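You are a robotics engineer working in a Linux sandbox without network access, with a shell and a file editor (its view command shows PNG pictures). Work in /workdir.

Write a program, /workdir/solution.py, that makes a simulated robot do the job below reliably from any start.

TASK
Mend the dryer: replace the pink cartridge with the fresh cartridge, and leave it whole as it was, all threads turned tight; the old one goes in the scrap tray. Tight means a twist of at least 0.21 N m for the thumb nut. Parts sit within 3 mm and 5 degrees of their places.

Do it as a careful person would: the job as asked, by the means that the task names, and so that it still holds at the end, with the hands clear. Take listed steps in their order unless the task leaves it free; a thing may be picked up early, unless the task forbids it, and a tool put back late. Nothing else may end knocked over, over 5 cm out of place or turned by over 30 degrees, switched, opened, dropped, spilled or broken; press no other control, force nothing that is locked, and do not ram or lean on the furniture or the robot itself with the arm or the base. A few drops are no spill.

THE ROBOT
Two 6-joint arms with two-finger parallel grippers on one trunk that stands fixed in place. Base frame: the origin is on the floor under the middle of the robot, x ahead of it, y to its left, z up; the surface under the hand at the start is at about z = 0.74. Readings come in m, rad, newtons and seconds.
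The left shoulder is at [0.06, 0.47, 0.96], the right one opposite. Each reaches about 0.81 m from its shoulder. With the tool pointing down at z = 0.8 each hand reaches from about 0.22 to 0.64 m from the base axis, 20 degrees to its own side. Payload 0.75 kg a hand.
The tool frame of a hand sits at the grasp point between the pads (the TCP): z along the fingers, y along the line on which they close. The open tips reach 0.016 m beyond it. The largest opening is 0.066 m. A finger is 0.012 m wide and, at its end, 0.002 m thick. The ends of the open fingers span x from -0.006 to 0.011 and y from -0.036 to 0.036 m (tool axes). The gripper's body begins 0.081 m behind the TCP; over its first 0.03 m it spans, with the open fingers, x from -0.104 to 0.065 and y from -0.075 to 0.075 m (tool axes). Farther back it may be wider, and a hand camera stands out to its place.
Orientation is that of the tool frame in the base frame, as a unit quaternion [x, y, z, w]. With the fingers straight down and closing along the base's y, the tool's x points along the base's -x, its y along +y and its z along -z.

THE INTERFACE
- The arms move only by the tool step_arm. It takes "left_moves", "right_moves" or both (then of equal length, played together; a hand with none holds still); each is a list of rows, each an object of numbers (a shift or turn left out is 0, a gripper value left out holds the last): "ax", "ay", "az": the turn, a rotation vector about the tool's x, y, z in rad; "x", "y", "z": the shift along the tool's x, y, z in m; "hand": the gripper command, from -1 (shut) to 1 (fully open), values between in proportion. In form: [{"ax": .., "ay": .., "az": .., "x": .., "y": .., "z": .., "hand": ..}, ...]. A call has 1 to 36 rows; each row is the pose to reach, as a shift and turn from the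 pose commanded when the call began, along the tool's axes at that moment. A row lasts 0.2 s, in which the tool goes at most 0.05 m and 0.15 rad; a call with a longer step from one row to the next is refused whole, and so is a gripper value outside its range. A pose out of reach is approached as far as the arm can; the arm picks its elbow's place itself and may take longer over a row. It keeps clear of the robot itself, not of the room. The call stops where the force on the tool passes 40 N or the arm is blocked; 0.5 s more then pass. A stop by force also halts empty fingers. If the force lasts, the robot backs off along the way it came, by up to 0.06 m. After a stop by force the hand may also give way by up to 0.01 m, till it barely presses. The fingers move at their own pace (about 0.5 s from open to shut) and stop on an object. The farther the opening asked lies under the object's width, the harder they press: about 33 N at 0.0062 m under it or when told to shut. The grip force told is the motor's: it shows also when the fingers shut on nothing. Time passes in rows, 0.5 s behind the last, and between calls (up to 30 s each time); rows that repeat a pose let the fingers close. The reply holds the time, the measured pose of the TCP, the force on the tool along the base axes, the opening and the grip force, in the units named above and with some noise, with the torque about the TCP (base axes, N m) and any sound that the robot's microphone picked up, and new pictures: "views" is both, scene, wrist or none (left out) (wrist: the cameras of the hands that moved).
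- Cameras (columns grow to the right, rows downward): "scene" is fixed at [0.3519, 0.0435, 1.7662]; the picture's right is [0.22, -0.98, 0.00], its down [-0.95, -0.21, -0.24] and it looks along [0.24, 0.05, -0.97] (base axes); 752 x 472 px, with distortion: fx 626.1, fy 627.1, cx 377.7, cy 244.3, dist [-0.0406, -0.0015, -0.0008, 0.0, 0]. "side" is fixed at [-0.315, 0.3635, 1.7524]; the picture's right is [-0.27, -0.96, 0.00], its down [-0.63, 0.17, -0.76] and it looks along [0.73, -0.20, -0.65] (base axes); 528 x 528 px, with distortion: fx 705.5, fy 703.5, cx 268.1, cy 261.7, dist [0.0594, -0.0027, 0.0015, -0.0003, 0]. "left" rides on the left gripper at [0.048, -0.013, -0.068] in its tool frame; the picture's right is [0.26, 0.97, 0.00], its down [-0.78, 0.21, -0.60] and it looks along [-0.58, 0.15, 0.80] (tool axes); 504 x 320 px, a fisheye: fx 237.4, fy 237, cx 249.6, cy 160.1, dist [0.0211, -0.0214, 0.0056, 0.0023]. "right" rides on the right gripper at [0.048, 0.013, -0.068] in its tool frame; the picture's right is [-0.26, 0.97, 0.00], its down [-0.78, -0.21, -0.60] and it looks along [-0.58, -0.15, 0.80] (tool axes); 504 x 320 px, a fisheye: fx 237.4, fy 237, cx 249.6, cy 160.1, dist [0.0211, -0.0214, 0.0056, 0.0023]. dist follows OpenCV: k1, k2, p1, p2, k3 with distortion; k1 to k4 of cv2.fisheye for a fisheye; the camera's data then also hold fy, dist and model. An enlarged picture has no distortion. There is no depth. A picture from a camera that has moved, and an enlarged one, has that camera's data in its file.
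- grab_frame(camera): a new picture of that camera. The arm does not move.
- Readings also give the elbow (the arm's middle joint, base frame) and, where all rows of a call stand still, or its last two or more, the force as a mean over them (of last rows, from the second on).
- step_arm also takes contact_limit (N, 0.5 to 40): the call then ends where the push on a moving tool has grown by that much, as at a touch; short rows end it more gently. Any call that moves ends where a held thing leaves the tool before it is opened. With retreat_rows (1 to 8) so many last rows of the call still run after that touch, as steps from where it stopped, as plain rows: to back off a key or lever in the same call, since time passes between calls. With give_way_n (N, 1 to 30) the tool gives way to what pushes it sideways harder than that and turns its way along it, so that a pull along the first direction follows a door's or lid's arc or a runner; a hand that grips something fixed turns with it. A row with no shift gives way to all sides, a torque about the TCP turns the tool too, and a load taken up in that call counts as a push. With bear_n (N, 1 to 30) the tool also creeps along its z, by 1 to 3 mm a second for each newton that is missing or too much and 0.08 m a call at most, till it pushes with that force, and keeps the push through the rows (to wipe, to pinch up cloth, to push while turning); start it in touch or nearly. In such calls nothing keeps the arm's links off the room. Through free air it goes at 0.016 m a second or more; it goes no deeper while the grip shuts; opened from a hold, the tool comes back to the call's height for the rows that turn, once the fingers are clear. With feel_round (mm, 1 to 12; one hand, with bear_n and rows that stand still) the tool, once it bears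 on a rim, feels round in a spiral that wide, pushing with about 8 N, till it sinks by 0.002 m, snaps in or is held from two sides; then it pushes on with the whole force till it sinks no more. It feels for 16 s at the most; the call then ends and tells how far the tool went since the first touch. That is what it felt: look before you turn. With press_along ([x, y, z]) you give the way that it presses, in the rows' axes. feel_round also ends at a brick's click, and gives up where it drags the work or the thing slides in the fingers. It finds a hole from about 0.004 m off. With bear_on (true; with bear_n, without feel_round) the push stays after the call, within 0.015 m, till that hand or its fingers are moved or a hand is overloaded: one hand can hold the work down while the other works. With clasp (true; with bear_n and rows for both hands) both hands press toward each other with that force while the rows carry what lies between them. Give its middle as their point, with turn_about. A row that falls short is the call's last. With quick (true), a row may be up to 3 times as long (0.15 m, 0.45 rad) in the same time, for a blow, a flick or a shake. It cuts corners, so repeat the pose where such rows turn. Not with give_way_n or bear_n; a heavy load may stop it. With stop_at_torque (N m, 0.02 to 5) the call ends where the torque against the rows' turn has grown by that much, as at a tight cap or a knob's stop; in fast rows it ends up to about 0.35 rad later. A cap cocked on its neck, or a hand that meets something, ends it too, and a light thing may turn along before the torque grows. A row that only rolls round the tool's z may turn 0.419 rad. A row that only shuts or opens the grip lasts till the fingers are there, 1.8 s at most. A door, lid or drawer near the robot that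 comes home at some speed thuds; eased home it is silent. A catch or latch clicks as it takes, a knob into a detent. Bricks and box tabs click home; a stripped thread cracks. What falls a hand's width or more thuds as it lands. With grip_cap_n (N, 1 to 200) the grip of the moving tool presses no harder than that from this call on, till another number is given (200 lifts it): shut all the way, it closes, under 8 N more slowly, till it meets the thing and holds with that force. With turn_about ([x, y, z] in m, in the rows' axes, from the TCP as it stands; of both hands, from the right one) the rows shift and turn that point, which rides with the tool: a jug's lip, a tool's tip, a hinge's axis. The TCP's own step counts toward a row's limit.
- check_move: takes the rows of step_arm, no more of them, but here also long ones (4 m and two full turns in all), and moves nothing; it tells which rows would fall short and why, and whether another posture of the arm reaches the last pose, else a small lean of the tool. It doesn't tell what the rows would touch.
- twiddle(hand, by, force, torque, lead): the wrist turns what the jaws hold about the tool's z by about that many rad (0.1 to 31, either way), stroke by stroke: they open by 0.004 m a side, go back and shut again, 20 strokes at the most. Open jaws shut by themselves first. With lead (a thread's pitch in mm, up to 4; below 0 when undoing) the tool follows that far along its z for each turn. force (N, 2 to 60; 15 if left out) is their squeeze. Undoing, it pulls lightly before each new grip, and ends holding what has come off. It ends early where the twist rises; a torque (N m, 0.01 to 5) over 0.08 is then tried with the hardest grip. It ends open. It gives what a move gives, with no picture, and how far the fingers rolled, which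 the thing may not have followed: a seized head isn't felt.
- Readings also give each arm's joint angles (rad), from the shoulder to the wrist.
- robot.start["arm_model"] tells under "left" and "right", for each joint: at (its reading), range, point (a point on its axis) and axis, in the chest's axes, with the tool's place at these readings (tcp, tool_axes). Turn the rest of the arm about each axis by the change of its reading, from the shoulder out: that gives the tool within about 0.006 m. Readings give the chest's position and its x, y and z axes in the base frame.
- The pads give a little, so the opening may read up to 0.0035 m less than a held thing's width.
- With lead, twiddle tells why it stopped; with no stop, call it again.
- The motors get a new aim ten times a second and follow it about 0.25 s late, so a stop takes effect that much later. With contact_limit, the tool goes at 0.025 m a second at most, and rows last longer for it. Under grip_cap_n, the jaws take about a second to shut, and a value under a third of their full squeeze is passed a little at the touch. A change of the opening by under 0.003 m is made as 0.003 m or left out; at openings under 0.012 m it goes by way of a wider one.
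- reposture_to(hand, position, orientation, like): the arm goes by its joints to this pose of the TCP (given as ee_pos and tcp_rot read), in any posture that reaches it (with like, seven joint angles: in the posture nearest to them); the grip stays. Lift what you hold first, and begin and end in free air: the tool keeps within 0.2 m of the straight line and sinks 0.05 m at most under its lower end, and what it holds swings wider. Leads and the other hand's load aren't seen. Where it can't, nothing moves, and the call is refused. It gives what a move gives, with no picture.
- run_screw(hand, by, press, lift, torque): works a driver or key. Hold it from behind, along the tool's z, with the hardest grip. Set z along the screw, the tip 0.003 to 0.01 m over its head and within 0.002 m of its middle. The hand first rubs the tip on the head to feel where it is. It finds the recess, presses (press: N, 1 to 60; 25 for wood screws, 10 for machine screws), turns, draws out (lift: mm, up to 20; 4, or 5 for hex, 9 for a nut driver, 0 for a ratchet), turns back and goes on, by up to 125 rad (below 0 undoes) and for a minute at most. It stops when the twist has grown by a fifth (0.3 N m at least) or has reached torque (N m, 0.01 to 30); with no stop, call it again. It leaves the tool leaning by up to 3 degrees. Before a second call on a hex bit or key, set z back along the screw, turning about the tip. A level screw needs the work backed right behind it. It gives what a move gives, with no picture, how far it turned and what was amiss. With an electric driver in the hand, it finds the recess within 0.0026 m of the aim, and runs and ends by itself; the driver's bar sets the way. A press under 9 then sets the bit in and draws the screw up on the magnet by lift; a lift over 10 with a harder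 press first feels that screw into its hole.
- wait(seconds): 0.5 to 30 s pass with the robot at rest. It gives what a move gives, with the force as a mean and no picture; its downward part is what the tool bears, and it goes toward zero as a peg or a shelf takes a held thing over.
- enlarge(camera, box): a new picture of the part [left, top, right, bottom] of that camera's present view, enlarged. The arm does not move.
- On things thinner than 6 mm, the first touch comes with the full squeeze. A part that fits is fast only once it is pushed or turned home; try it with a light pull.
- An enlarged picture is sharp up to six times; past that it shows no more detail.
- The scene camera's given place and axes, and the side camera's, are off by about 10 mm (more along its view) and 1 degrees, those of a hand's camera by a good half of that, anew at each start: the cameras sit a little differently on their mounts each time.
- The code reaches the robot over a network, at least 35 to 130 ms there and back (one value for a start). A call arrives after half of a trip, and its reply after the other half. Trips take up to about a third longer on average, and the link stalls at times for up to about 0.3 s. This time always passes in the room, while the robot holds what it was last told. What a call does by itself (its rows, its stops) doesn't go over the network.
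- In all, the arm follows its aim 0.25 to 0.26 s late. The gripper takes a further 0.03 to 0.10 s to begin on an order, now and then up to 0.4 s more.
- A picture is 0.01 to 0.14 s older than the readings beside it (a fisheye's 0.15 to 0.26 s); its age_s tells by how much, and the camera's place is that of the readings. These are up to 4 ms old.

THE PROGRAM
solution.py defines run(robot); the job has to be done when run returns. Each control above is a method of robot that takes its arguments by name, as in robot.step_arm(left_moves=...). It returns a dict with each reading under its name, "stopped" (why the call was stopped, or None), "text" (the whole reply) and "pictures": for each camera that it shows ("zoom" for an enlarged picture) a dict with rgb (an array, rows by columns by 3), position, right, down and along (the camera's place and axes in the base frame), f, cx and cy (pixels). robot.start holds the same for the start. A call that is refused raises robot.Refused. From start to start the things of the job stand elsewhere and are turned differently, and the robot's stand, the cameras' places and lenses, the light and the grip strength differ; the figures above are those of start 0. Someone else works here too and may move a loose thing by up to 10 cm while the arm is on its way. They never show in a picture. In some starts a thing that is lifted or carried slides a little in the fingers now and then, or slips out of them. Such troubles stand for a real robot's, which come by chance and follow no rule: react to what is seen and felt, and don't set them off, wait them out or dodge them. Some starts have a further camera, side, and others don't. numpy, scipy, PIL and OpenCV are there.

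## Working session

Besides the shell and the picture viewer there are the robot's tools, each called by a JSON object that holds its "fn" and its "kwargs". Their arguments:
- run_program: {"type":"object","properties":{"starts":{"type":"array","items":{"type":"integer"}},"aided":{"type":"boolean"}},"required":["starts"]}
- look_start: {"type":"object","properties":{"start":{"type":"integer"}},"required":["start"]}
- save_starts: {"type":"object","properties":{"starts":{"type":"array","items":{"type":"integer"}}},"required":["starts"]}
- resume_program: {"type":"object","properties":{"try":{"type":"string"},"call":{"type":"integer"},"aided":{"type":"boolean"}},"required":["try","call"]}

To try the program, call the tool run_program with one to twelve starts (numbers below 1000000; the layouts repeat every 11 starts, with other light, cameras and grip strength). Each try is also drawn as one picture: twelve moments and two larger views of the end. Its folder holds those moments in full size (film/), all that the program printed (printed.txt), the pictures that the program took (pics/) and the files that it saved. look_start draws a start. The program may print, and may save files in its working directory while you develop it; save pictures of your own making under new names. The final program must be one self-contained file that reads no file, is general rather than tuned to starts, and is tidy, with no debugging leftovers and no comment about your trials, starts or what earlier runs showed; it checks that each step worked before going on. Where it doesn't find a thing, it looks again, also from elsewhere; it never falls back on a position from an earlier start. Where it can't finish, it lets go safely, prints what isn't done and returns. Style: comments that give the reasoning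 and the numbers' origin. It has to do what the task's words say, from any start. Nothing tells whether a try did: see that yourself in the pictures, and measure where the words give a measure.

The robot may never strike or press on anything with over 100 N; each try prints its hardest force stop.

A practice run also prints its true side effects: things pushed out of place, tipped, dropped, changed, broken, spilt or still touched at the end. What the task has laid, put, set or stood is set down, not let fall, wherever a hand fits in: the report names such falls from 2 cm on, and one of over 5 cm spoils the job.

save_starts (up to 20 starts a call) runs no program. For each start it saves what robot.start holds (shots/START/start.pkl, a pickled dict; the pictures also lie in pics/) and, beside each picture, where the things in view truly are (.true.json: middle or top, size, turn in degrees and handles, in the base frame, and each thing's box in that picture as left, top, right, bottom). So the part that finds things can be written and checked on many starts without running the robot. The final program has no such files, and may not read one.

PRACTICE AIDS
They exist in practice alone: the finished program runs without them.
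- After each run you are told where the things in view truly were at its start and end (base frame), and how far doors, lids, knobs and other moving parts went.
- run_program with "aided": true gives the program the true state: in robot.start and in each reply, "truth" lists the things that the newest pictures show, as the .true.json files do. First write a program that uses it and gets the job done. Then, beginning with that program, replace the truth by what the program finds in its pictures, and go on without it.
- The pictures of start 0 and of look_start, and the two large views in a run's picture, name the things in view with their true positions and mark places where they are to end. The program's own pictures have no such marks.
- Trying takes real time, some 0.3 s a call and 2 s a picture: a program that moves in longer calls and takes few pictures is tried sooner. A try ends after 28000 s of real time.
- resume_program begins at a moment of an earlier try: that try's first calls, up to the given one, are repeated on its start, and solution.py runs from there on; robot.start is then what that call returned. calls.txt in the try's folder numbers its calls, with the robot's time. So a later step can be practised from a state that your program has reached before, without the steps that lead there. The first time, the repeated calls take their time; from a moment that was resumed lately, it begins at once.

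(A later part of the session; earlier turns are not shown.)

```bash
            return min(self.clearance(swept, things), swept[:, 2].min() - self.level + 0.005)

        def by_joints(a, b):
            count = int(max(abs(b - a).sum() / 0.1, abs(b - a)[:3].sum() * 0.7 / 0.025)) + 1
            return list(np.linspace(a, b, count + 1)[1:])

        wanted = min(0.015, room([hand.joints]) - 0.002, room([end]) - 0.002)
        sideways = np.cross(UP, goal[:3, 3] - start[:3, 3])
        sideways /= max(norm(sideways), 1e-6)
        best = (-1.0, None)
        for rise, detour in itertools.product((0, 0.025, 0.05, 0.09, 0.13, 0.18), (0, 0.07, -0.07, 0.14, -0.14)):
            height = max(start[2, 3], goal[2, 3]) + rise
            up = [hand.joints] + hand.straight(hand.joints, moved(start, UP * (height - start[2, 3])), 0.02)
            down = ([end] + hand.straight(end, moved(goal, UP * (height - goal[2, 3])), 0.02))[::-1]
            middle = (up[-1] + down[0]) / 2
            if detour:
                middle = hand.joints_for(moved(hand.pose_at(middle), detour * sideways), middle)
            corners = up + [middle] + down
            path = [joints for a, b in zip(corners, corners[1:]) for joints in by_joints(a, b)]
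            best = max(best, (room(path), path), key=lambda option: option[0])
            if best[0] >= wanted:
                break
        if best[0] < min(wanted, 0.004):
            raise Trouble(f"there is no clear path for the {hand.side} hand")
        hand.follow(hand.thinned(best[1]))

    def park(self, hand):
        """Close to its shoulder and to the side, above the leaflet's top and out of the scene camera's view."""
        heading = 0.5 if hand is self.left else -0.5
        position = hand.chain.shoulder + (0.3 * np.cos(heading), 0.3 * np.sin(heading), 0.11)
        if norm(hand.pose[:3, 3] - position) > 0.04:
            self.travel(hand, frame(tool_axes(heading), position))


E
python3 - <<'E'
s=open('b_shapes.py').read()
s=s.replace('''TRAY = [''','''DRYER_HULL = [block((-45, 45), (-45, 45), (0, 24)), lathe([(78, 0), (78, 18)]),  # tabs and nozzles
              lathe([(24.3, 24), (24.3, 31)]), lathe([(4, 31), (4, 146)])]
TRAY = [''')
open('b_shapes.py','w').write(s)
s=open('d_arm.py').read()
s=s.replace('''    def line(self, goal''','''    def thinned(self, path):
        """Leaves out what positions it can, keeping the rows within 0.03 m and 0.11 rad."""
        poses, kept = [self.chain.pose(joints) for joints in path], []
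        last = self.read
        for joints, pose, following in zip(path, poses, poses[1:]):
            step = untwist(inv(last) @ following)
            if norm(step[:3]) > 0.03 or norm(step[3:]) > 0.11:
                kept.append(joints)
                last = pose
        return kept + path[-1:]

    def line(self, goal''')
open('d_arm.py','w').write(s)
E
cat > g_job.py <<'E'
# ---------------------------------------------------------------- the job

class Job(Bench):
    SEEN = 0.3       # the least score that counts as found; true fits get 0.4 to 0.7
    PITCH = 0.00125  # the rod is an M8
    ROLL = 2.7       # a stroke goes from -ROLL to ROLL of the wrist's 3.05

    def __init__(self, robot):
        super().__init__(Hand(robot, "left"), Hand(robot, "right"))
        self.robot = robot

    # ---- finding things

    def whole_dryer(self):
        return ([piece.raised(0) for piece in BASE[:3]] + [lathe([(28, 24), (28, 114)])]
                + [piece.raised(part.seat) for part in (self.lid, self.nut) for piece in part.shape])

    def look_round(self):
        """Finds dryer, fresh cartridge, tray and leaflet with the scene camera."""
        height, width = self.robot.start["pictures"]["scene"]["rgb"].shape[:2]
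        for hand in (self.left, self.right):
            self.park(hand)
        picture = self.robot.enlarge(camera="scene", box=[0, 0, width, height])["pictures"]["zoom"]
        top = self.survey = Survey(View(picture))
        yaws = np.arange(8) * np.pi / 8
        navy = (top.blue > 0.12) & (top.light < -0.45) & (top.red < 0.08)
        self.dryer = top.find(self.whole_dryer(), top.islands(navy, 0.05, 0.024), yaws)
        if self.dryer is None:
            raise Trouble("the dryer is not to be seen")
        blue = (top.blue > 0.3) & (top.red < -0.1) & (norm(top.grid - self.dryer[:2, 3], axis=2) > 0.065)
        self.fresh.pose = top.find(self.fresh.shape, top.islands(blue, 0.02, 0.04))
        self.fresh.unsure = 0.008
        self.tray = top.find(TRAY, top.islands(top.blue < -0.5, 0.06, 0.02, 1), yaws)
        self.leaflet = top.leaflet(self.dryer[:3, 3])
        for part in (self.nut, self.lid, self.jacket, self.pink):
            part.pose, part.on_rod = self.seat(part).pose, True
        if self.fresh.pose is None or self.tray is None:
            raise Trouble("the fresh cartridge or the tray is not to be seen")

    def meet_dryer(self):
        """Finds the dryer with the hand camera.  It is bolted down, so it is the landmark from now on."""
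        hand = self.left
        hand.find_eye()
        out = self.dryer[:3, 3] - hand.chain.shoulder
        axes = tool_axes(np.arctan2(out[1], out[0]))
        self.travel(hand, frame(axes, self.dryer[:3, 3] + 0.22 * UP + 0.04 * axes[:, 0]))
        view, doubt = hand.look(0.55, 0.1), spread(0.02, 0.02, 0.003, 0.001, 0.001, 0.04)
        # From far off the square base looks the same after a quarter turn.
        found = max((hand.sight(view, self.whole_dryer(), self.dryer @ standing(np.zeros(3), yaw), doubt,
                                tries=24, reach=60) for yaw in (0, np.pi / 2)), key=lambda s: s.score)
        if found.score < self.SEEN:
            raise Trouble("the hand camera does not find the dryer")
        # Once the dryer is the landmark, all that is left unsure is what the picture leaves open.
        self.offset = found.pose[:3, 3] - self.dryer[:3, 3]
        self.dryer = standing(found.pose[:3, 3], np.arctan2(found.pose[1, 0], found.pose[0, 0]))
        hand.believe(found._replace(doubt=spread(0.001, 0.001, 0.001, 0.005, 0.005, 0.005)))
        self.tray = moved(self.tray, self.offset)
        for part in self.parts:
            part.pose = self.seat(part).pose if part.on_rod else moved(part.pose, self.offset)

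    def sight_dryer(self, hand, view):
        mounted = [(part.pose, part.hull) for part in self.parts if part.on_rod and part is not hand.part]
        found = hand.sight(view, BASE, self.dryer, np.zeros((6, 6)), mounted)
        if found.score > self.SEEN:
            hand.believe(found)
        return found.score > self.SEEN

    def sight_part(self, hand, part, view, doubt=None):
        """Looks for a part where it should be, and takes the news if it is there."""
        if part.on_rod:
            self.sight_dryer(hand, view)
        if doubt is None:
            doubt = on_table(part.unsure)
            doubt[2, 2] = (0.004 if part is self.nut and part.on_rod else 0.001)**2
        others = [(other.pose, other.hull) for other in self.parts
                  if other is not part and not (other.on_rod and part.on_rod)]
        found = hand.sight(view, part.shape, part.pose, doubt, others)
        if found.score < self.SEEN:
            return False
        hand.believe(found)
        part.pose, part.unsure = found.pose, 0.001 if part.on_rod else 0.002
        return True

    def sight_hold(self, hand, view):
        """Measures how the part sits in the fingers: the pads centre it, but it can slide and swing between them."""
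        for play in (1, 3):
            about_pads = carry_over(inv(hand.hold) @ frame(None, (0, 0, 0.013)))
            doubt = spread(0.002 * play, 0.0007, 0.003 * play, 0.015, 0.06 * play, 0.01)
            doubt = about_pads @ doubt @ about_pads.T + spread(0, 0, 0, 0, 0, 0.4)
            fit = match(view, hand.part.shape, inv(hand.eye) @ hand.hold, doubt, hand.in_the_way()[:1],
                        tries=16 * play)
            if fit.score > self.SEEN + 0.05 * (play == 1):
                hand.hold = hand.eye @ fit.pose
                return
        raise Trouble(f"the {hand.part.name} is not to be seen in the fingers")

    def search(self, hand, part):
        raise Trouble(f"the {part.name} is not where it was")

    # ---- picking up

    def pick(self, hand, part, lean):
        """Takes a part and lifts it clear.  False if it stood elsewhere, which calls for a new plan."""
        if not hand.eye_known:
            hand.find_eye()
        hold = nominal_hold(part, lean)
        place = self.place_of(part)
        grasp = self.posture(hand, part, hold, place).tool
        hand.open(self.opening(part))
        self.travel(hand, backed(grasp, self.standoff(part) + 2 * part.unsure))
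        for distance in (self.standoff(part) - 0.012, 0):
            before = part.pose
            if not self.sight_part(hand, part, hand.look()):
                hand.line(backed(grasp, self.standoff(part)))
                self.search(hand, part)
                return False
            grasp = self.retarget(grasp, before, part.pose)
            if distance:
                hand.line(backed(grasp, distance))
                hand.settle(backed(grasp, distance), within=0.0015)
                hand.line(grasp)
        hand.settle(grasp, within=0.0005 if part is self.nut else 0.001)
        if part is self.nut and part.on_rod:
            self.unscrew(hand, grasp)
        else:
            self.pinch(hand, part)
        self.raise_part(hand, place)
        return True

    @staticmethod
    def retarget(tool, before, after):
        """The tool pose moved along with a round part, whose turn about its own axis does not matter."""
        rotation = swing(before[:3, 2], after[:3, 2])
        return frame(rotation @ tool[:3, :3], after[:3, 3] + rotation @ (tool[:3, 3] - before[:3, 3]))

    def pinch(self, hand, part):
        hold = inv(hand.pose) @ part.pose
        hand.shut()
        if not -0.005 < hand.gap - part.width < 0.002:  # the pads give by up to 3.5 mm
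            raise Trouble(f"the fingers did not close on the {part.name}")
        hold[1, 3] -= apply(hold, UP * part.grip)[1]
        hand.part, hand.hold = part, hold

    def raise_part(self, hand, place):
        part = hand.part
        foot = place.pose[:3, 3] + UP * self.lift(part, place)
        for _ in range(3):
            rise = foot[2] - (hand.pose @ hand.hold)[2, 3]
            if rise < 0.004:
                break
            goal = moved(hand.pose, foot - (hand.pose @ hand.hold)[:3, 3] if place.kind == "rod" else UP * rise)
            hand.line(goal, 0.008)
            self.sight_hold(hand, hand.look())
        part.on_rod = False

    # ---- putting down

    def lower(self, hand, goal, stride):
        """Goes straight down to the goal, unless something bears the part first.  The force reading
        is swamped by friction, so a touch shows as the hand staying behind, about 1.5 N per mm."""
        aim = hand.pose[2, 3]
        while aim > goal[2, 3] + 1e-4:
            aim = max(goal[2, 3], min(aim, hand.pose[2, 3] + 0.001) - stride)
            hand.line(moved(goal, UP * (aim - goal[2, 3])), 0.005, pressing=True)
            if hand.pose[2, 3] - aim > 0.003:
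                return False
        return True

    def let_go(self, hand):
        part = hand.part
        hand.relax()
        part.pose = hand.pose @ hand.hold
        hand.open(self.opening(part))
        hand.line(backed(hand.pose, self.standoff(part)))

    def set_down(self, hand, place):
        part = hand.part
        posture = self.posture(hand, part, hand.hold, place)
        if not posture:
            raise Trouble(f"the {part.name} sits too crooked in the fingers for its place")
        self.travel(hand, moved(posture.tool, UP * self.lift(part, place)))
        before = posture.tool @ hand.hold
        self.sight_hold(hand, hand.look())
        tool = self.retarget(posture.tool, posture.tool @ hand.hold, before)
        hand.line(moved(tool, UP * 0.014))
        if self.lower(hand, moved(tool, -UP * 0.02), 0.0025):
            raise Trouble(f"nothing bears the {part.name}")
        self.let_go(hand)
        part.pose, part.unsure = standing(np.r_[part.pose[:2, 3], place.pose[2, 3]]), 0.002
        if not self.sight_part(hand, part, hand.look()):
            self.search(hand, part)

    # ---- onto the rod

    def over_rod(self, hand, tool, height):
        """The tool pose, turned as little as may be, that holds the part upright on the rod's axis."""
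        return self.retarget(tool, tool @ hand.hold, moved(self.dryer, UP * height))

    def line_up(self, hand, tool, height, shift):
        """Brings the part's foot over the rod, looking until the camera has nothing more to correct."""
        for _ in range(4):
            tool = self.over_rod(hand, tool, height)
            hand.line(moved(tool, shift))
            hand.settle(moved(tool, shift), hand.hold[:3, 3], 0.0004)
            view = hand.look()
            self.sight_hold(hand, view)
            self.sight_dryer(hand, view)
            miss = (hand.pose @ hand.hold)[:2, 3] - self.dryer[:2, 3] - shift[:2]
            if norm(miss) < 0.0006:
                break
        return tool

    def mount(self, hand):
        part = hand.part
        posture = self.posture(hand, part, hand.hold, self.seat(part))
        if not posture:
            raise Trouble(f"the {part.name} sits too crooked in the fingers for the rod")
        # From beside the rod the camera sees the rod's tip, which the part hides later.
        tool = self.over_rod(hand, posture.tool, self.OVER_ROD)
        self.travel(hand, moved(tool, tool[:3, :2] @ (-0.005, -0.045 * np.sign(hand.eye[1, 3]))))
        view = hand.look()
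        self.sight_hold(hand, view)
        if not self.sight_dryer(hand, view):
            raise Trouble("the rod is not to be seen")
        hand.line(self.over_rod(hand, tool, self.OVER_ROD))
        for attempt in range(7):
            shift = 0.001 * (attempt > 0) * np.array([np.cos(attempt * 2.1), np.sin(attempt * 2.1), 0])
            tool = self.line_up(hand, tool, ROD_TOP + 0.004, shift)
            if part is self.nut:
                if self.start_thread(hand, moved(self.over_rod(hand, tool, ROD_TOP), shift)):
                    return
            elif self.lower(hand, moved(self.over_rod(hand, tool, ROD_TOP - 0.009), shift), 0.002):
                break
        else:
            raise Trouble(f"the {part.name} does not go onto the rod")
        for attempt in range(5):
            shift = 0.0012 * (attempt > 0) * np.array([np.cos(attempt * 1.6), np.sin(attempt * 1.6), 0])
            home = moved(self.over_rod(hand, tool, part.seat), shift)
            if self.lower(hand, moved(home, UP * 0.011), 0.009):
                hand.settle(moved(home, UP * 0.011), hand.hold[:3, 3])
                self.lower(hand, moved(home, -UP * 0.008), 0.002)
            if hand.pose[2, 3] - home[2, 3] < 0.0025:
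                break
            hand.line(moved(home, UP * (hand.pose[2, 3] - home[2, 3] + 0.004)))
        self.let_go(hand)
        part.pose, part.on_rod = self.seat(part).pose, True
        self.sight_part(hand, part, hand.look(), spread(0.0015, 0.0015, 0.004, 0.03, 0.03, 0.5))

    # ---- the thread

    def wind_to(self, hand, roll, stride=0.4, **options):
        return hand.roll(hand.joints[5] - roll, stride, **options)

    def centre_on_nut(self, hand, height):
        """Sets the open hand upright on the rod's axis, with the nut's foot at this height."""
        tool = frame(swing(hand.pose[:3, 2], -UP) @ hand.pose[:3, :3])
        tool = moved(tool, self.dryer[:3, 3] + UP * (height + nominal_hold(self.nut, 0)[2, 3]))
        hand.settle(tool)
        self.nut.pose = moved(self.dryer, UP * height)

    def comes_away(self, hand):
        """Pulls with 6 mm of the arm's spring.  On the thread the nut gives 0.4 mm at most."""
        start = hand.pose
        hand.line(moved(start, UP * 0.006), pressing=True)
        if hand.pose[2, 3] - start[2, 3] > 0.002:
            return True
        hand.relax()
        return False

    def unscrew(self, hand, grasp):
        height = self.nut.pose[2, 3] - self.dryer[2, 3]
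        for _ in range(14):  # it takes six turns, or seven strokes
            hand.open(self.nut.width + 0.012)
            hand.check_hold(self.wind_to(hand, -self.ROLL))
            self.centre_on_nut(hand, height)
            self.pinch(hand, self.nut)
            hand.check_hold(self.wind_to(hand, self.ROLL))
            if self.comes_away(hand):
                return
            height = min(height + self.PITCH * self.ROLL / np.pi, ROD_TOP - 0.002)
        raise Trouble("the nut does not come off")

    def start_thread(self, hand, tool):
        raise Trouble("thread")

    # ---- the whole

    def bring(self, part, goal):
        """Gets a part onto the "table", into the "tray" or onto the "rod", by way of the table if need be."""
        for _ in range(10):
            place = self.place_of(part)
            if place.kind == goal:
                return
            targets = self.tray_places() if goal == "tray" else [self.seat(part)]
            leg = goal != "table" and self.leg(part, place, targets) or self.stopover(part, targets)
            self.park(self.right if leg.hand is self.left else self.left)
            if not self.pick(leg.hand, part, leg.lean):
                continue
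            if leg.place.kind == "rod":
                self.mount(leg.hand)
            else:
                self.set_down(leg.hand, leg.place)
        raise Trouble(f"the {part.name} would not go to the {goal}")

    def work(self):
        self.look_round()
        self.meet_dryer()
        for part in (self.nut, self.lid, self.jacket):
            self.bring(part, "table")
        self.bring(self.pink, "tray")
        for part in (self.fresh, self.jacket, self.lid, self.nut):
            self.bring(part, "rod")
        for hand in (self.left, self.right):
            self.park(hand)


def run(robot):
    job = Job(robot)
    try:
        job.work()
    except Trouble as trouble:
        print("Not done:", trouble)
E
cd ../dev; sed -i 's/\[a-f\]_/[a-g]_/' lib.py; cat > foot.py <<'E'


# ================= development only
import pickle, sys, time, os, traceback
np.set_printoptions(precision=2, suppress=True, linewidth=190)
class Rec:
    def __init__(s, robot):
        s.r = robot; s.start = robot.start; s.Refused = robot.Refused; s.n = 0; s.log = []; s.truth = {}; s.clock = 0
        s._add('start', {}, robot.start)
    def _add(s, name, kw, rep):
        d = {k: v for k, v in rep.items() if k != 'pictures'}
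        d['pictures'] = {c: {k: v for k, v in p.items() if k != 'rgb'} for c, p in rep.get('pictures', {}).items()}
        s.log.append(dict(n=s.n, name=name, kw=kw, rep=d, tag='')); s.clock = rep.get('clock', s.clock)
        if rep.get('stopped'): print('   [%d] STOP' % s.n, rep['stopped'])
        for k in rep:
            if 'sound' in k and rep[k]: print('   [%d] SOUND' % s.n, rep[k])
    def __getattr__(s, name):
        f = getattr(s.r, name)
        def g(**kw):
            s.n += 1; rep = f(**kw); s._add(name, kw, rep); return rep
        return g
REC = JOB = None
def _draw(view, shape, pose, blockers, label):
    if not hasattr(view, 'dbg'):
        view.dbg = np.ascontiguousarray((255 * (view.rgb / 255) ** .7).astype(np.uint8)); view.name = 'dbg/%03d.jpg' % REC.n; view.k = 0
        cv2.putText(view.dbg, str(REC.n), (440, 14), 0, .5, (255, 255, 0), 1)
    rim = outline(view, shape, pose, blockers)
    if len(rim.points):
        px = view.project(apply(pose, rim.points)); o, m = edges_across(view, px, rim, 4)
        for q, w in zip(px, (m * np.exp(-.5 * o ** 2)).max(1)):
            cv2.circle(view.dbg, tuple(np.round(q * 8).astype(int)), 7, (0, 255, 0) if w > .3 else (255, 0, 0), -1, cv2.LINE_AA, 3)
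    view.k += 1; cv2.putText(view.dbg, label, (4, 14 * view.k), 0, .45, (0, 0, 0), 1); cv2.imwrite(view.name, view.dbg[..., ::-1])
def _name(shape):
    for p in JOB.parts:
        if p.shape is shape: return p.name.split()[0]
    return 'base' if shape is BASE else 'tray' if shape is TRAY else 'fingers' if len(shape) == 2 else 'dryer'
_match = match
def match(view, shape, expected, doubt, blockers=(), **k):
    f = _match(view, shape, expected, doubt, blockers, **k)
    if k.get('tries', 8):
        d = untwist(inv(expected) @ f.pose); d = np.r_[(f.pose - expected)[:3, 3] * 1000, np.degrees(angle_between(f.pose[:3, 2], expected[:3, 2]))]
        print('      [%d] fit %s %.2f' % (REC.n, _name(shape), f.score), d.round(1)); _draw(view, shape, f.pose, blockers, '%s %.2f' % (_name(shape), f.score))
    return f
def _fmt(a):
    if isinstance(a, Hand): return a.side[0].upper()
    if isinstance(a, Part): return a.name.split()[0]
    if isinstance(a, Leg): return 'Leg(%.2f %s lean %.0f %s)' % (a.cost, a.hand.side, np.degrees(a.lean), _fmt(a.place))
    if isinstance(a, Place): return a.kind + _fmt(a.pose)
    if isinstance(a, np.ndarray): return str((a[:3, 3] * 1000).round(1) if a.shape == (4, 4) else (a * 1000).round(1) if a.ndim == 1 else '')
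    if isinstance(a, float): return '%.4f' % a
    if isinstance(a, (list, View)): return ''
    return str(a)
def _wrap(cls, name, after=None, before=False):
    f = getattr(cls, name, None)
    if f is None: return
    def g(self, *a, **k):
        if before: print('[%d t%.0f] %s' % (REC.n, REC.clock, name), *map(_fmt, a), flush=True)
        t = time.process_time(); r = f(self, *a, **k)
        if after: print('    [%d] %s ->' % (REC.n, name), _fmt(r), after(self, *a), '(%.0fs)' % (time.process_time() - t) if time.process_time() - t > 3 else '', flush=True)
        return r
    setattr(cls, name, g)
def _foot(j, h, *a):
    if not h.part: return 'tcp', ((h.pose[:3, 3] - j.dryer[:3, 3]) * 1000).round(1).tolist()
    P = h.pose @ h.hold; return 'foot %s tilt %s' % (((P[:3, 3] - j.dryer[:3, 3]) * 1000).round(1), np.degrees(P[:2, 2]).round(1))
for n in ('bring', 'pick', 'set_down', 'mount', 'search', 'unscrew', 'start_thread', 'tighten', 'recover'): _wrap(Job, n, before=True)
_wrap(Job, 'stopover', lambda j, *a: '')
_wrap(Job, 'sight_hold', lambda j, h, v: 'pinch %s tilt %s gap %.1f' % ((apply(h.hold, UP * h.part.grip) * 1000).round(1), np.degrees(h.hold[:2, 2]).round(1), h.gap * 1000))
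_wrap(Job, 'sight_part', lambda j, h, p, *a: '%s %s tilt %.1f err %s' % (_fmt(p), ((p.pose[:3, 3] - j.dryer[:3, 3]) * 1000).round(1), np.degrees(angle_between(p.pose[:3, 2], UP)), (h.error * [1e3, 1e3, 1e3, 57.3, 57.3, 57.3]).round(1)))
_wrap(Job, 'sight_dryer', lambda j, h, v: 'err %s' % (h.error * [1e3, 1e3, 1e3, 57.3, 57.3, 57.3]).round(2))
for n in ('lower', 'line_up', 'comes_away'): _wrap(Job, n, _foot)
_run = run
def run(robot):
    global REC, JOB
    REC = Rec(robot); out = sys.stdout; sys.stdout = open('out.txt', 'w'); os.makedirs('dbg', exist_ok=True)
    init = Job.__init__
    def grab(self, r):
        global JOB
        JOB = self; init(self, r)
    Job.__init__ = grab
    bring = Job.bring
    def saving(self, part, goal):
        rs = self.robot; self.robot = self.left.robot = self.right.robot = None; sv = self.survey
        state = dict(parts=[(p.pose, p.on_rod, p.unsure) for p in self.parts], dryer=self.dryer, tray=self.tray, offset=self.offset, leaflet=[p.points for p in self.leaflet],
                     hands=[{k: getattr(h, k) for k in ('command', 'eye', 'eye_known', 'error', 'fixes')} for h in (self.left, self.right)], start=REC.start)
        self.robot = self.left.robot = self.right.robot = rs
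        pickle.dump(state, open('state_%d.pkl' % REC.n, 'wb'))
        if not os.path.exists('survey.pkl'): pickle.dump(dict(rgb=sv.view.rgb.astype(np.uint8), f=sv.view.f, cx=sv.view.centre[0], cy=sv.view.centre[1], position=sv.view.pose[:3, 3], right=sv.view.pose[:3, 0], down=sv.view.pose[:3, 1], along=sv.view.pose[:3, 2]), open('survey.pkl', 'wb'))
        return bring(self, part, goal)
    Job.bring = saving
    try: (globals().get('main') or _run)(REC)
    except Exception: print(traceback.format_exc()); raise
    finally:
        pickle.dump(REC.log, open('log.pkl', 'wb')); print('cpu %.0f' % time.process_time()); sys.stdout.flush(); sys.stdout = out
        print(''.join([l for l in open('out.txt') if not l.startswith((' ', '['))][-6:]))
def restore(robot, run, n):
    st = pickle.load(open('/workdir/runs/%s/state_%d.pkl' % (run, n), 'rb'))
    now = robot.step_arm(left_moves=[dict(x=0.)], right_moves=[dict(x=0.)])
    robot.start = st['start']; j = Job(robot)
    j.survey = Survey(View(pickle.load(open('/workdir/runs/%s/survey.pkl' % run, 'rb'))))
    for p, v in zip(j.parts, st['parts']): p.pose, p.on_rod, p.unsure = v
    j.dryer, j.tray, j.offset, j.leaflet = st['dryer'], st['tray'], st['offset'], [Piece(p * 1000) for p in st['leaflet']]
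    for h, d in zip((j.left, j.right), st['hands']): h.__dict__.update(d); h.take_readings(now)
    return j
E
cat > mk.sh <<'E'
#!/bin/sh
# mk.sh [extra.py]: development build;  mk.sh final: the clean program
cd /workdir; if [ "$1" = final ]; then cat src/[a-z]_*.py > solution.py; else cat src/[a-z]_*.py dev/foot.py ${1:+dev/$1} > solution.py; fi; python3 -m py_compile solution.py
E
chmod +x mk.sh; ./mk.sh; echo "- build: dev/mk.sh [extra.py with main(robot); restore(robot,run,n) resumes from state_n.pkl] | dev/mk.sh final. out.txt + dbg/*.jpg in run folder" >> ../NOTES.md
cat > t12.py <<'E'
from t10 import *
class Fake:
    def __init__(s,i): s.start=pickle.load(open(f'../shots/{i}/start.pkl','rb')); s.i=i
    def enlarge(s,**k):
        p=loadpic(f'../shots/{s.i}/pics/000_scene.png'); K=np.array([[p['f'],0,p['cx']],[0,p['fy'],p['cy']],[0,0,1]]); K2=K.copy(); K2[1,1]=p['f']
        p['rgb']=cv2.undistort(p['rgb'],K,p['dist'],None,K2); return dict(pictures=dict(zoom=p))
if __name__=='__main__':
  for i in map(int,sys.argv[1:]):
    j=Job(Fake(i)); j.park=lambda h:None
    try: j.look_round()
    except Trouble as t: print(i,t); continue
    print(i,'dryer',j.dryer[:2,3].round(3),'fresh',j.fresh.pose[:2,3].round(3),'tray',j.tray[:2,3].round(3))
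    for part,goal in ((j.nut,'table'),(j.lid,'table'),(j.jacket,'table'),(j.pink,'tray'),(j.fresh,'rod'),(j.jacket,'rod'),(j.lid,'rod'),(j.nut,'rod')):
        s=''; t=time.time()
        while j.place_of(part).kind!=goal:
            targets=j.tray_places() if goal=='tray' else [j.seat(part)]
            try: leg=goal!='table' and j.leg(part,j.place_of(part),targets) or j.stopover(part,targets)
            except Trouble as e: s+=str(e); break
            part.pose=leg.place.pose; part.on_rod=leg.place.kind=='rod'; s+=' %s%.0f c%.1f %s %s;'%(leg.hand.side[0],np.degrees(leg.lean),leg.cost,leg.place.kind,part.pose[:2,3].round(2))
        print('   ',part.name[:6],s,'%.0fs'%(time.time()-t),flush=True)
E
timeout 500 python3 t12.py 0 1 2 3
```

```text
0 dryer [0.557 0.207] fresh [0.663 0.13 ] tray [ 0.609 -0.095]
    nut  l0 c2.0 table [0.42 0.16]; 2s
    lid  l5 c1.7 table [0.5  0.34]; 7s
    jacket  l10 c2.2 table [0.38 0.28]; 9s
    pink c  l5 c3.2 table [0.42 0.02]; r25 c1.2 tray [ 0.61 -0.1 ]; 16s
    fresh   l55 c5.0 table [0.42 0.02]; l5 c0.2 rod [0.56 0.21]; 6s
    jacket  l10 c0.3 rod [0.56 0.21]; 1s
    lid  l5 c0.2 rod [0.56 0.21]; 1s
    nut  l0 c0.4 rod [0.56 0.21]; 0s
1 dryer [0.561 0.217] fresh [0.637 0.098] tray [0.462 0.045]
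    nut  l0 c1.7 table [0.4  0.28]; 3s
    lid  l5 c2.5 table [0.4  0.42]; 3s
    jacket  l10 c3.5 table [0.36 0.16]; 6s
    pink c  l5 c0.1 tray [0.46 0.04]; 2s
    fresh   l35 c5.2 table [ 0.34 -0.06]; l10 c0.3 rod [0.56 0.22]; 11s
    jacket  l10 c0.3 rod [0.56 0.22]; 1s
    lid  l5 c0.1 rod [0.56 0.22]; 0s
    nut  l0 c0.1 rod [0.56 0.22]; 0s
2 dryer [0.574 0.236] fresh [0.672 0.147] tray [ 0.613 -0.122]
    nut  l0 c1.9 table [0.52 0.38]; 3s
    lid  l5 c1.6 table [0.42 0.2 ]; 6s
    jacket  l10 c2.3 table [0.4  0.34]; 7s
    pink c  l10 c4.4 table [ 0.38 -0.02]; r25 c1.2 tray [ 0.61 -0.12]; 48s
    fresh   l55 c4.2 table [0.52 0.12]; l10 c0.3 rod [0.57 0.24]; 9s
    jacket  l10 c0.3 rod [0.57 0.24]; 1s
    lid  l5 c0.2 rod [0.57 0.24]; 1s
    nut  l0 c0.3 rod [0.57 0.24]; 0s
3 dryer [0.439 0.356] fresh [0.374 0.274] tray [0.338 0.053]
    nut  l0 c1.5 table [0.6 0.3]; 2s
    lid  l0 c2.2 table [0.56 0.18]; 5s
    jacket  l0 c2.0 table [0.36 0.46]; 2s
    pink c  l0 c0.0 tray [0.34 0.05]; 1s
    fresh   l0 c0.2 rod [0.44 0.36]; 1s
    jacket  l0 c0.0 rod [0.44 0.36]; 0s
    lid  l0 c0.0 rod [0.44 0.36]; 0s
    nut  l0 c0.0 rod [0.44 0.36]; 0s
```

```bash
cd /workdir && ls && wc -l src/* dev/* && cat src/a_head.py src/b_shapes.py
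```

```text
__pycache__
dev
pics
runs
shots
solution.py
src
start0
      84 src/a_head.py
     101 src/b_shapes.py
     142 src/c_vision.py
     246 src/d_arm.py
     102 src/e_room.py
     253 src/f_plan.py
     322 src/g_job.py
      48 dev/base.py
      41 dev/bundle.py
     177 dev/cart.pkl
      28 dev/e1.py
      20 dev/e2.py
      31 dev/e3.py
      23 dev/e4.py
      45 dev/e5.py
      62 dev/e6.py
      13 dev/e7.py
       1 dev/fing.pkl
     125 dev/fit0.py
     103 dev/foot.py
      60 dev/hand0.py
       1 dev/held.pkl
     332 dev/jack.pkl
      28 dev/joint.py
      27 dev/kin.py
      12 dev/lib.py
     353 dev/lid.pkl
       3 dev/mk.sh
      15 dev/mos.py
     350 dev/nut.pkl
      31 dev/o1.txt
      10 dev/o2.txt
      21 dev/rec.py
       2 dev/roll.pkl
      23 dev/t1.py
      15 dev/t10.py
      20 dev/t11.py
      20 dev/t12.py
      14 dev/t2.py
      27 dev/t3.py
      56 dev/t4.py
       6 dev/t5.py
      17 dev/t6.py
      43 dev/t7.py
      55 dev/t8.py
      15 dev/t9.py
      25 dev/tools.py
    3548 total
"""Change the cartridge of the gas dryer.

Nut, lid and jacket come off the dryer's rod and are stood on free table; the pink
cartridge goes to the tray, the fresh one onto the rod, and the rest back on.

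The arm's readings are millimetres and degrees off, far more than the play of the
parts on the rod.  So each grip and each fit is aimed with the hand's own camera:
the outline of a known shape is laid over the picture, and that tells where the
thing lies as seen from the fingers.  Lengths are in m and angles in rad, except
that shapes are written in mm.
"""
import itertools
from collections import namedtuple

import cv2
import numpy as np
from numpy.linalg import inv, norm
from scipy.spatial import ConvexHull
from scipy.spatial.transform import Rotation

UP = np.array([0.0, 0.0, 1.0])
TABLE_Z = 0.74  # from the robot's description; the first close look corrects it


class Trouble(Exception):
    """A step did not work out; the text says which."""


# ---------------------------------------------------------------- poses

def frame(rotation=None, position=(0, 0, 0)):
    pose = np.eye(4)
    if rotation is not None:
        pose[:3, :3] = rotation
    pose[:3, 3] = position
    return pose


def turn(vector):
    return cv2.Rodrigues(np.asarray(vector, float))[0]


def turn_vector(rotation):
    return Rotation.from_matrix(rotation).as_rotvec()


def twist(step):
    """The pose for six numbers: a shift and a rotation vector."""
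    return frame(turn(step[3:]), step[:3])


def untwist(pose):
    return np.r_[pose[:3, 3], turn_vector(pose[:3, :3])]


def apply(pose, points):
    return points @ pose[:3, :3].T + pose[:3, 3]


def moved(pose, shift):
    return frame(pose[:3, :3], pose[:3, 3] + shift)


def carry_over(pose):
    """The matrix that takes a small twist from the frame at pose to the outer frame."""
    rotation = pose[:3, :3]
    lever = np.cross(pose[:3, 3], rotation.T).T
    return np.block([[rotation, lever], [np.zeros((3, 3)), rotation]])


def spread(*deviations):
    return np.diag(np.square(deviations))


def angle_between(a, b):
    return np.arctan2(norm(np.cross(a, b)), np.dot(a, b))


def swing(a, b):
    """The least rotation that takes the direction a to b."""
    axis = np.cross(a, b)
    return turn(axis / max(norm(axis), 1e-9) * angle_between(a, b))


# ---------------------------------------------------------------- shapes

# An ink tells how the inside of a piece differs from what lies around it, as weights
# of red, green and blue.  ANY takes each change of colour, as bare metal and glass need.
ANY, DARK, LIGHT = (0, 0, 0), (-0.33, -0.33, -0.33), (0.33, 0.33, 0.33)
BLUE, PINK, YELLOW = (-0.7, 0, 0.7), (0.7, -0.7, 0), (0.5, 0, -0.5)


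class Piece:
    """A convex solid or a flat face, given in mm.  With no ink, it is not looked for."""

    def __init__(self, points, ink=None, clear=False):
        self.points = np.asarray(points, float) / 1000
        self.ink = ink
        flat = np.linalg.matrix_rank(self.points - self.points[0], 1e-6) < 3
        self.faces = None if flat else np.unique(ConvexHull(self.points).equations.round(7), axis=0)
        self.opaque = not flat and not clear
        self.cut = np.zeros(len(self.points), bool)  # corners where the real thing goes on

    def hides(self, points, eye, slack):
        """Which points lie behind this piece, shrunk by slack, as seen from the eye."""
        outside = self.faces[:, :3] @ eye + self.faces[:, 3] + slack
        closing = (points - eye) @ self.faces[:, :3].T
        with np.errstate(divide="ignore", invalid="ignore"):
            at = -outside / closing
        enters = np.where(closing < 0, at, 0).max(1).clip(0)
        leaves = np.where(closing > 0, at, 1).min(1).clip(max=1)
        return enters < leaves

    def distance(self, points):
        return (points @ self.faces[:, :3].T + self.faces[:, 3]).max(1)

    def raised(self, height, inked=True):
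        return Piece((self.points + UP * height) * 1000, self.ink if inked else None, not self.opaque)


def lathe(profile, ink=None, sides=24, clear=False):
    """A round piece about z, from (radius, height) pairs; a single pair makes a disc."""
    angles = np.arange(sides) * 2 * np.pi / sides
    return Piece([(r * np.cos(a), r * np.sin(a), z) for r, z in profile for a in angles], ink, clear)


def block(xs, ys, zs, ink=None, rounding=0.0):
    corners = np.array(list(itertools.product(xs, ys, zs)), float)
    ways = np.array([w for w in itertools.product((-1, 0, 1), repeat=3) if any(w)], float)
    ways /= norm(ways, axis=1)[:, None]
    points = [corner + rounding * (way - out) for corner, out in zip(corners, np.sign(corners - corners.mean(0)))
              for way in ways if (way * out >= 0).all()]
    return Piece(np.unique(points, axis=0), ink)


def fingers(gap, whole=False):
    """The fingers in the tool frame: their last 26 mm, which are plain wedges and were
    measured in the hand camera's picture, or a hull that holds them up to the body."""
    root = ([(x, y, -75) for x in (-26, 26) for y in (6, 40)] if whole
            else [(x, y, -10) for x in (-10.8, 13.3) for y in (2.7, 13.3)])
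    wedge = np.array([(x, y, 16) for x in (-1.7, 8.3) for y in (0, 1.6)] + root) + (0, gap * 500, 0)
    pair = [Piece(wedge * (1, side, 1), DARK) for side in (1, -1)]
    for finger in pair:
        finger.cut[4:] = True
    return pair


def cartridge(ink):
    return [lathe([(20, 0), (20, 6.9)], ANY), lathe([(19.6, 6.9), (19.6, 68.1)], ink),
            lathe([(20, 68.1), (20, 75)], ANY), lathe([(20, 75)], ANY), lathe([(5.7, 75)], ink)]


# All shapes stand on z = 0.  Their sizes were measured in enlarged pictures.
NUT = [lathe([(7, 0), (7, 3)]), lathe([(16, 3), (16, 16)], DARK, sides=12),
       lathe([(16, 16)], ANY, sides=12), lathe([(4.25, 16)], ANY)]
LID = [lathe([(23, 0), (24.5, 2), (24.5, 6)]), lathe([(29, 6), (29, 12), (28, 14.5)], ANY),
       lathe([(28, 14.5)], ANY), lathe([(14, 14.5), (14, 28)], ANY), lathe([(14, 28)], ANY),
       lathe([(4.5, 28)], ANY)]
JACKET = [lathe([(28, 0), (28, 90)], ANY, clear=True), lathe([(28, 90)], ANY), lathe([(25.1, 90)], ANY)]
BASE = [block((-44.8, 44.8), (-44.8, 44.8), (0, 24), DARK, rounding=2.7),
        block((44, 66.1), (-11.2, 11.2), (3.2,), ANY), block((-66.1, -44), (-11.2, 11.2), (3.2,), ANY),
        lathe([(24.3, 24), (24.3, 28.4), (22.5, 31)]), lathe([(22.5, 31)], ANY),
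        lathe([(4, 31), (4, 144.2), (3, 146)], ANY), lathe([(3, 146)], ANY)]
DRYER_HULL = [block((-45, 45), (-45, 45), (0, 24)), lathe([(78, 0), (78, 18)]),  # tabs and nozzles
              lathe([(24.3, 24), (24.3, 31)]), lathe([(4, 31), (4, 146)])]
TRAY = [block((-65, 65), (-60, 60), (0, 35), YELLOW, rounding=3)]
ROD_TOP, TRAY_FLOOR = 0.146, 0.004


class Part:
    """A loose, round part.  It is pinched at the height grip, where it is width wide;
    seat is the height of its foot on the dryer."""

    def __init__(self, name, shape, grip, width, seat, either_end=False):
        self.name, self.shape, self.grip, self.width, self.seat = name, shape, grip, width, seat
        self.either_end = either_end
        corners = np.vstack([piece.points for piece in shape])
        self.radius, self.height = norm(corners[:, :2], axis=1).max(), corners[:, 2].max()
        self.hull = [Piece(piece.points * 1000) for piece in shape if piece.faces is not None]
        self.skin = np.vstack([piece.points[::3] for piece in self.hull])
        self.pose = None     # in the base frame, as last seen
        self.on_rod = False
        self.unsure = 0.002  # how far it may be from that pose
```

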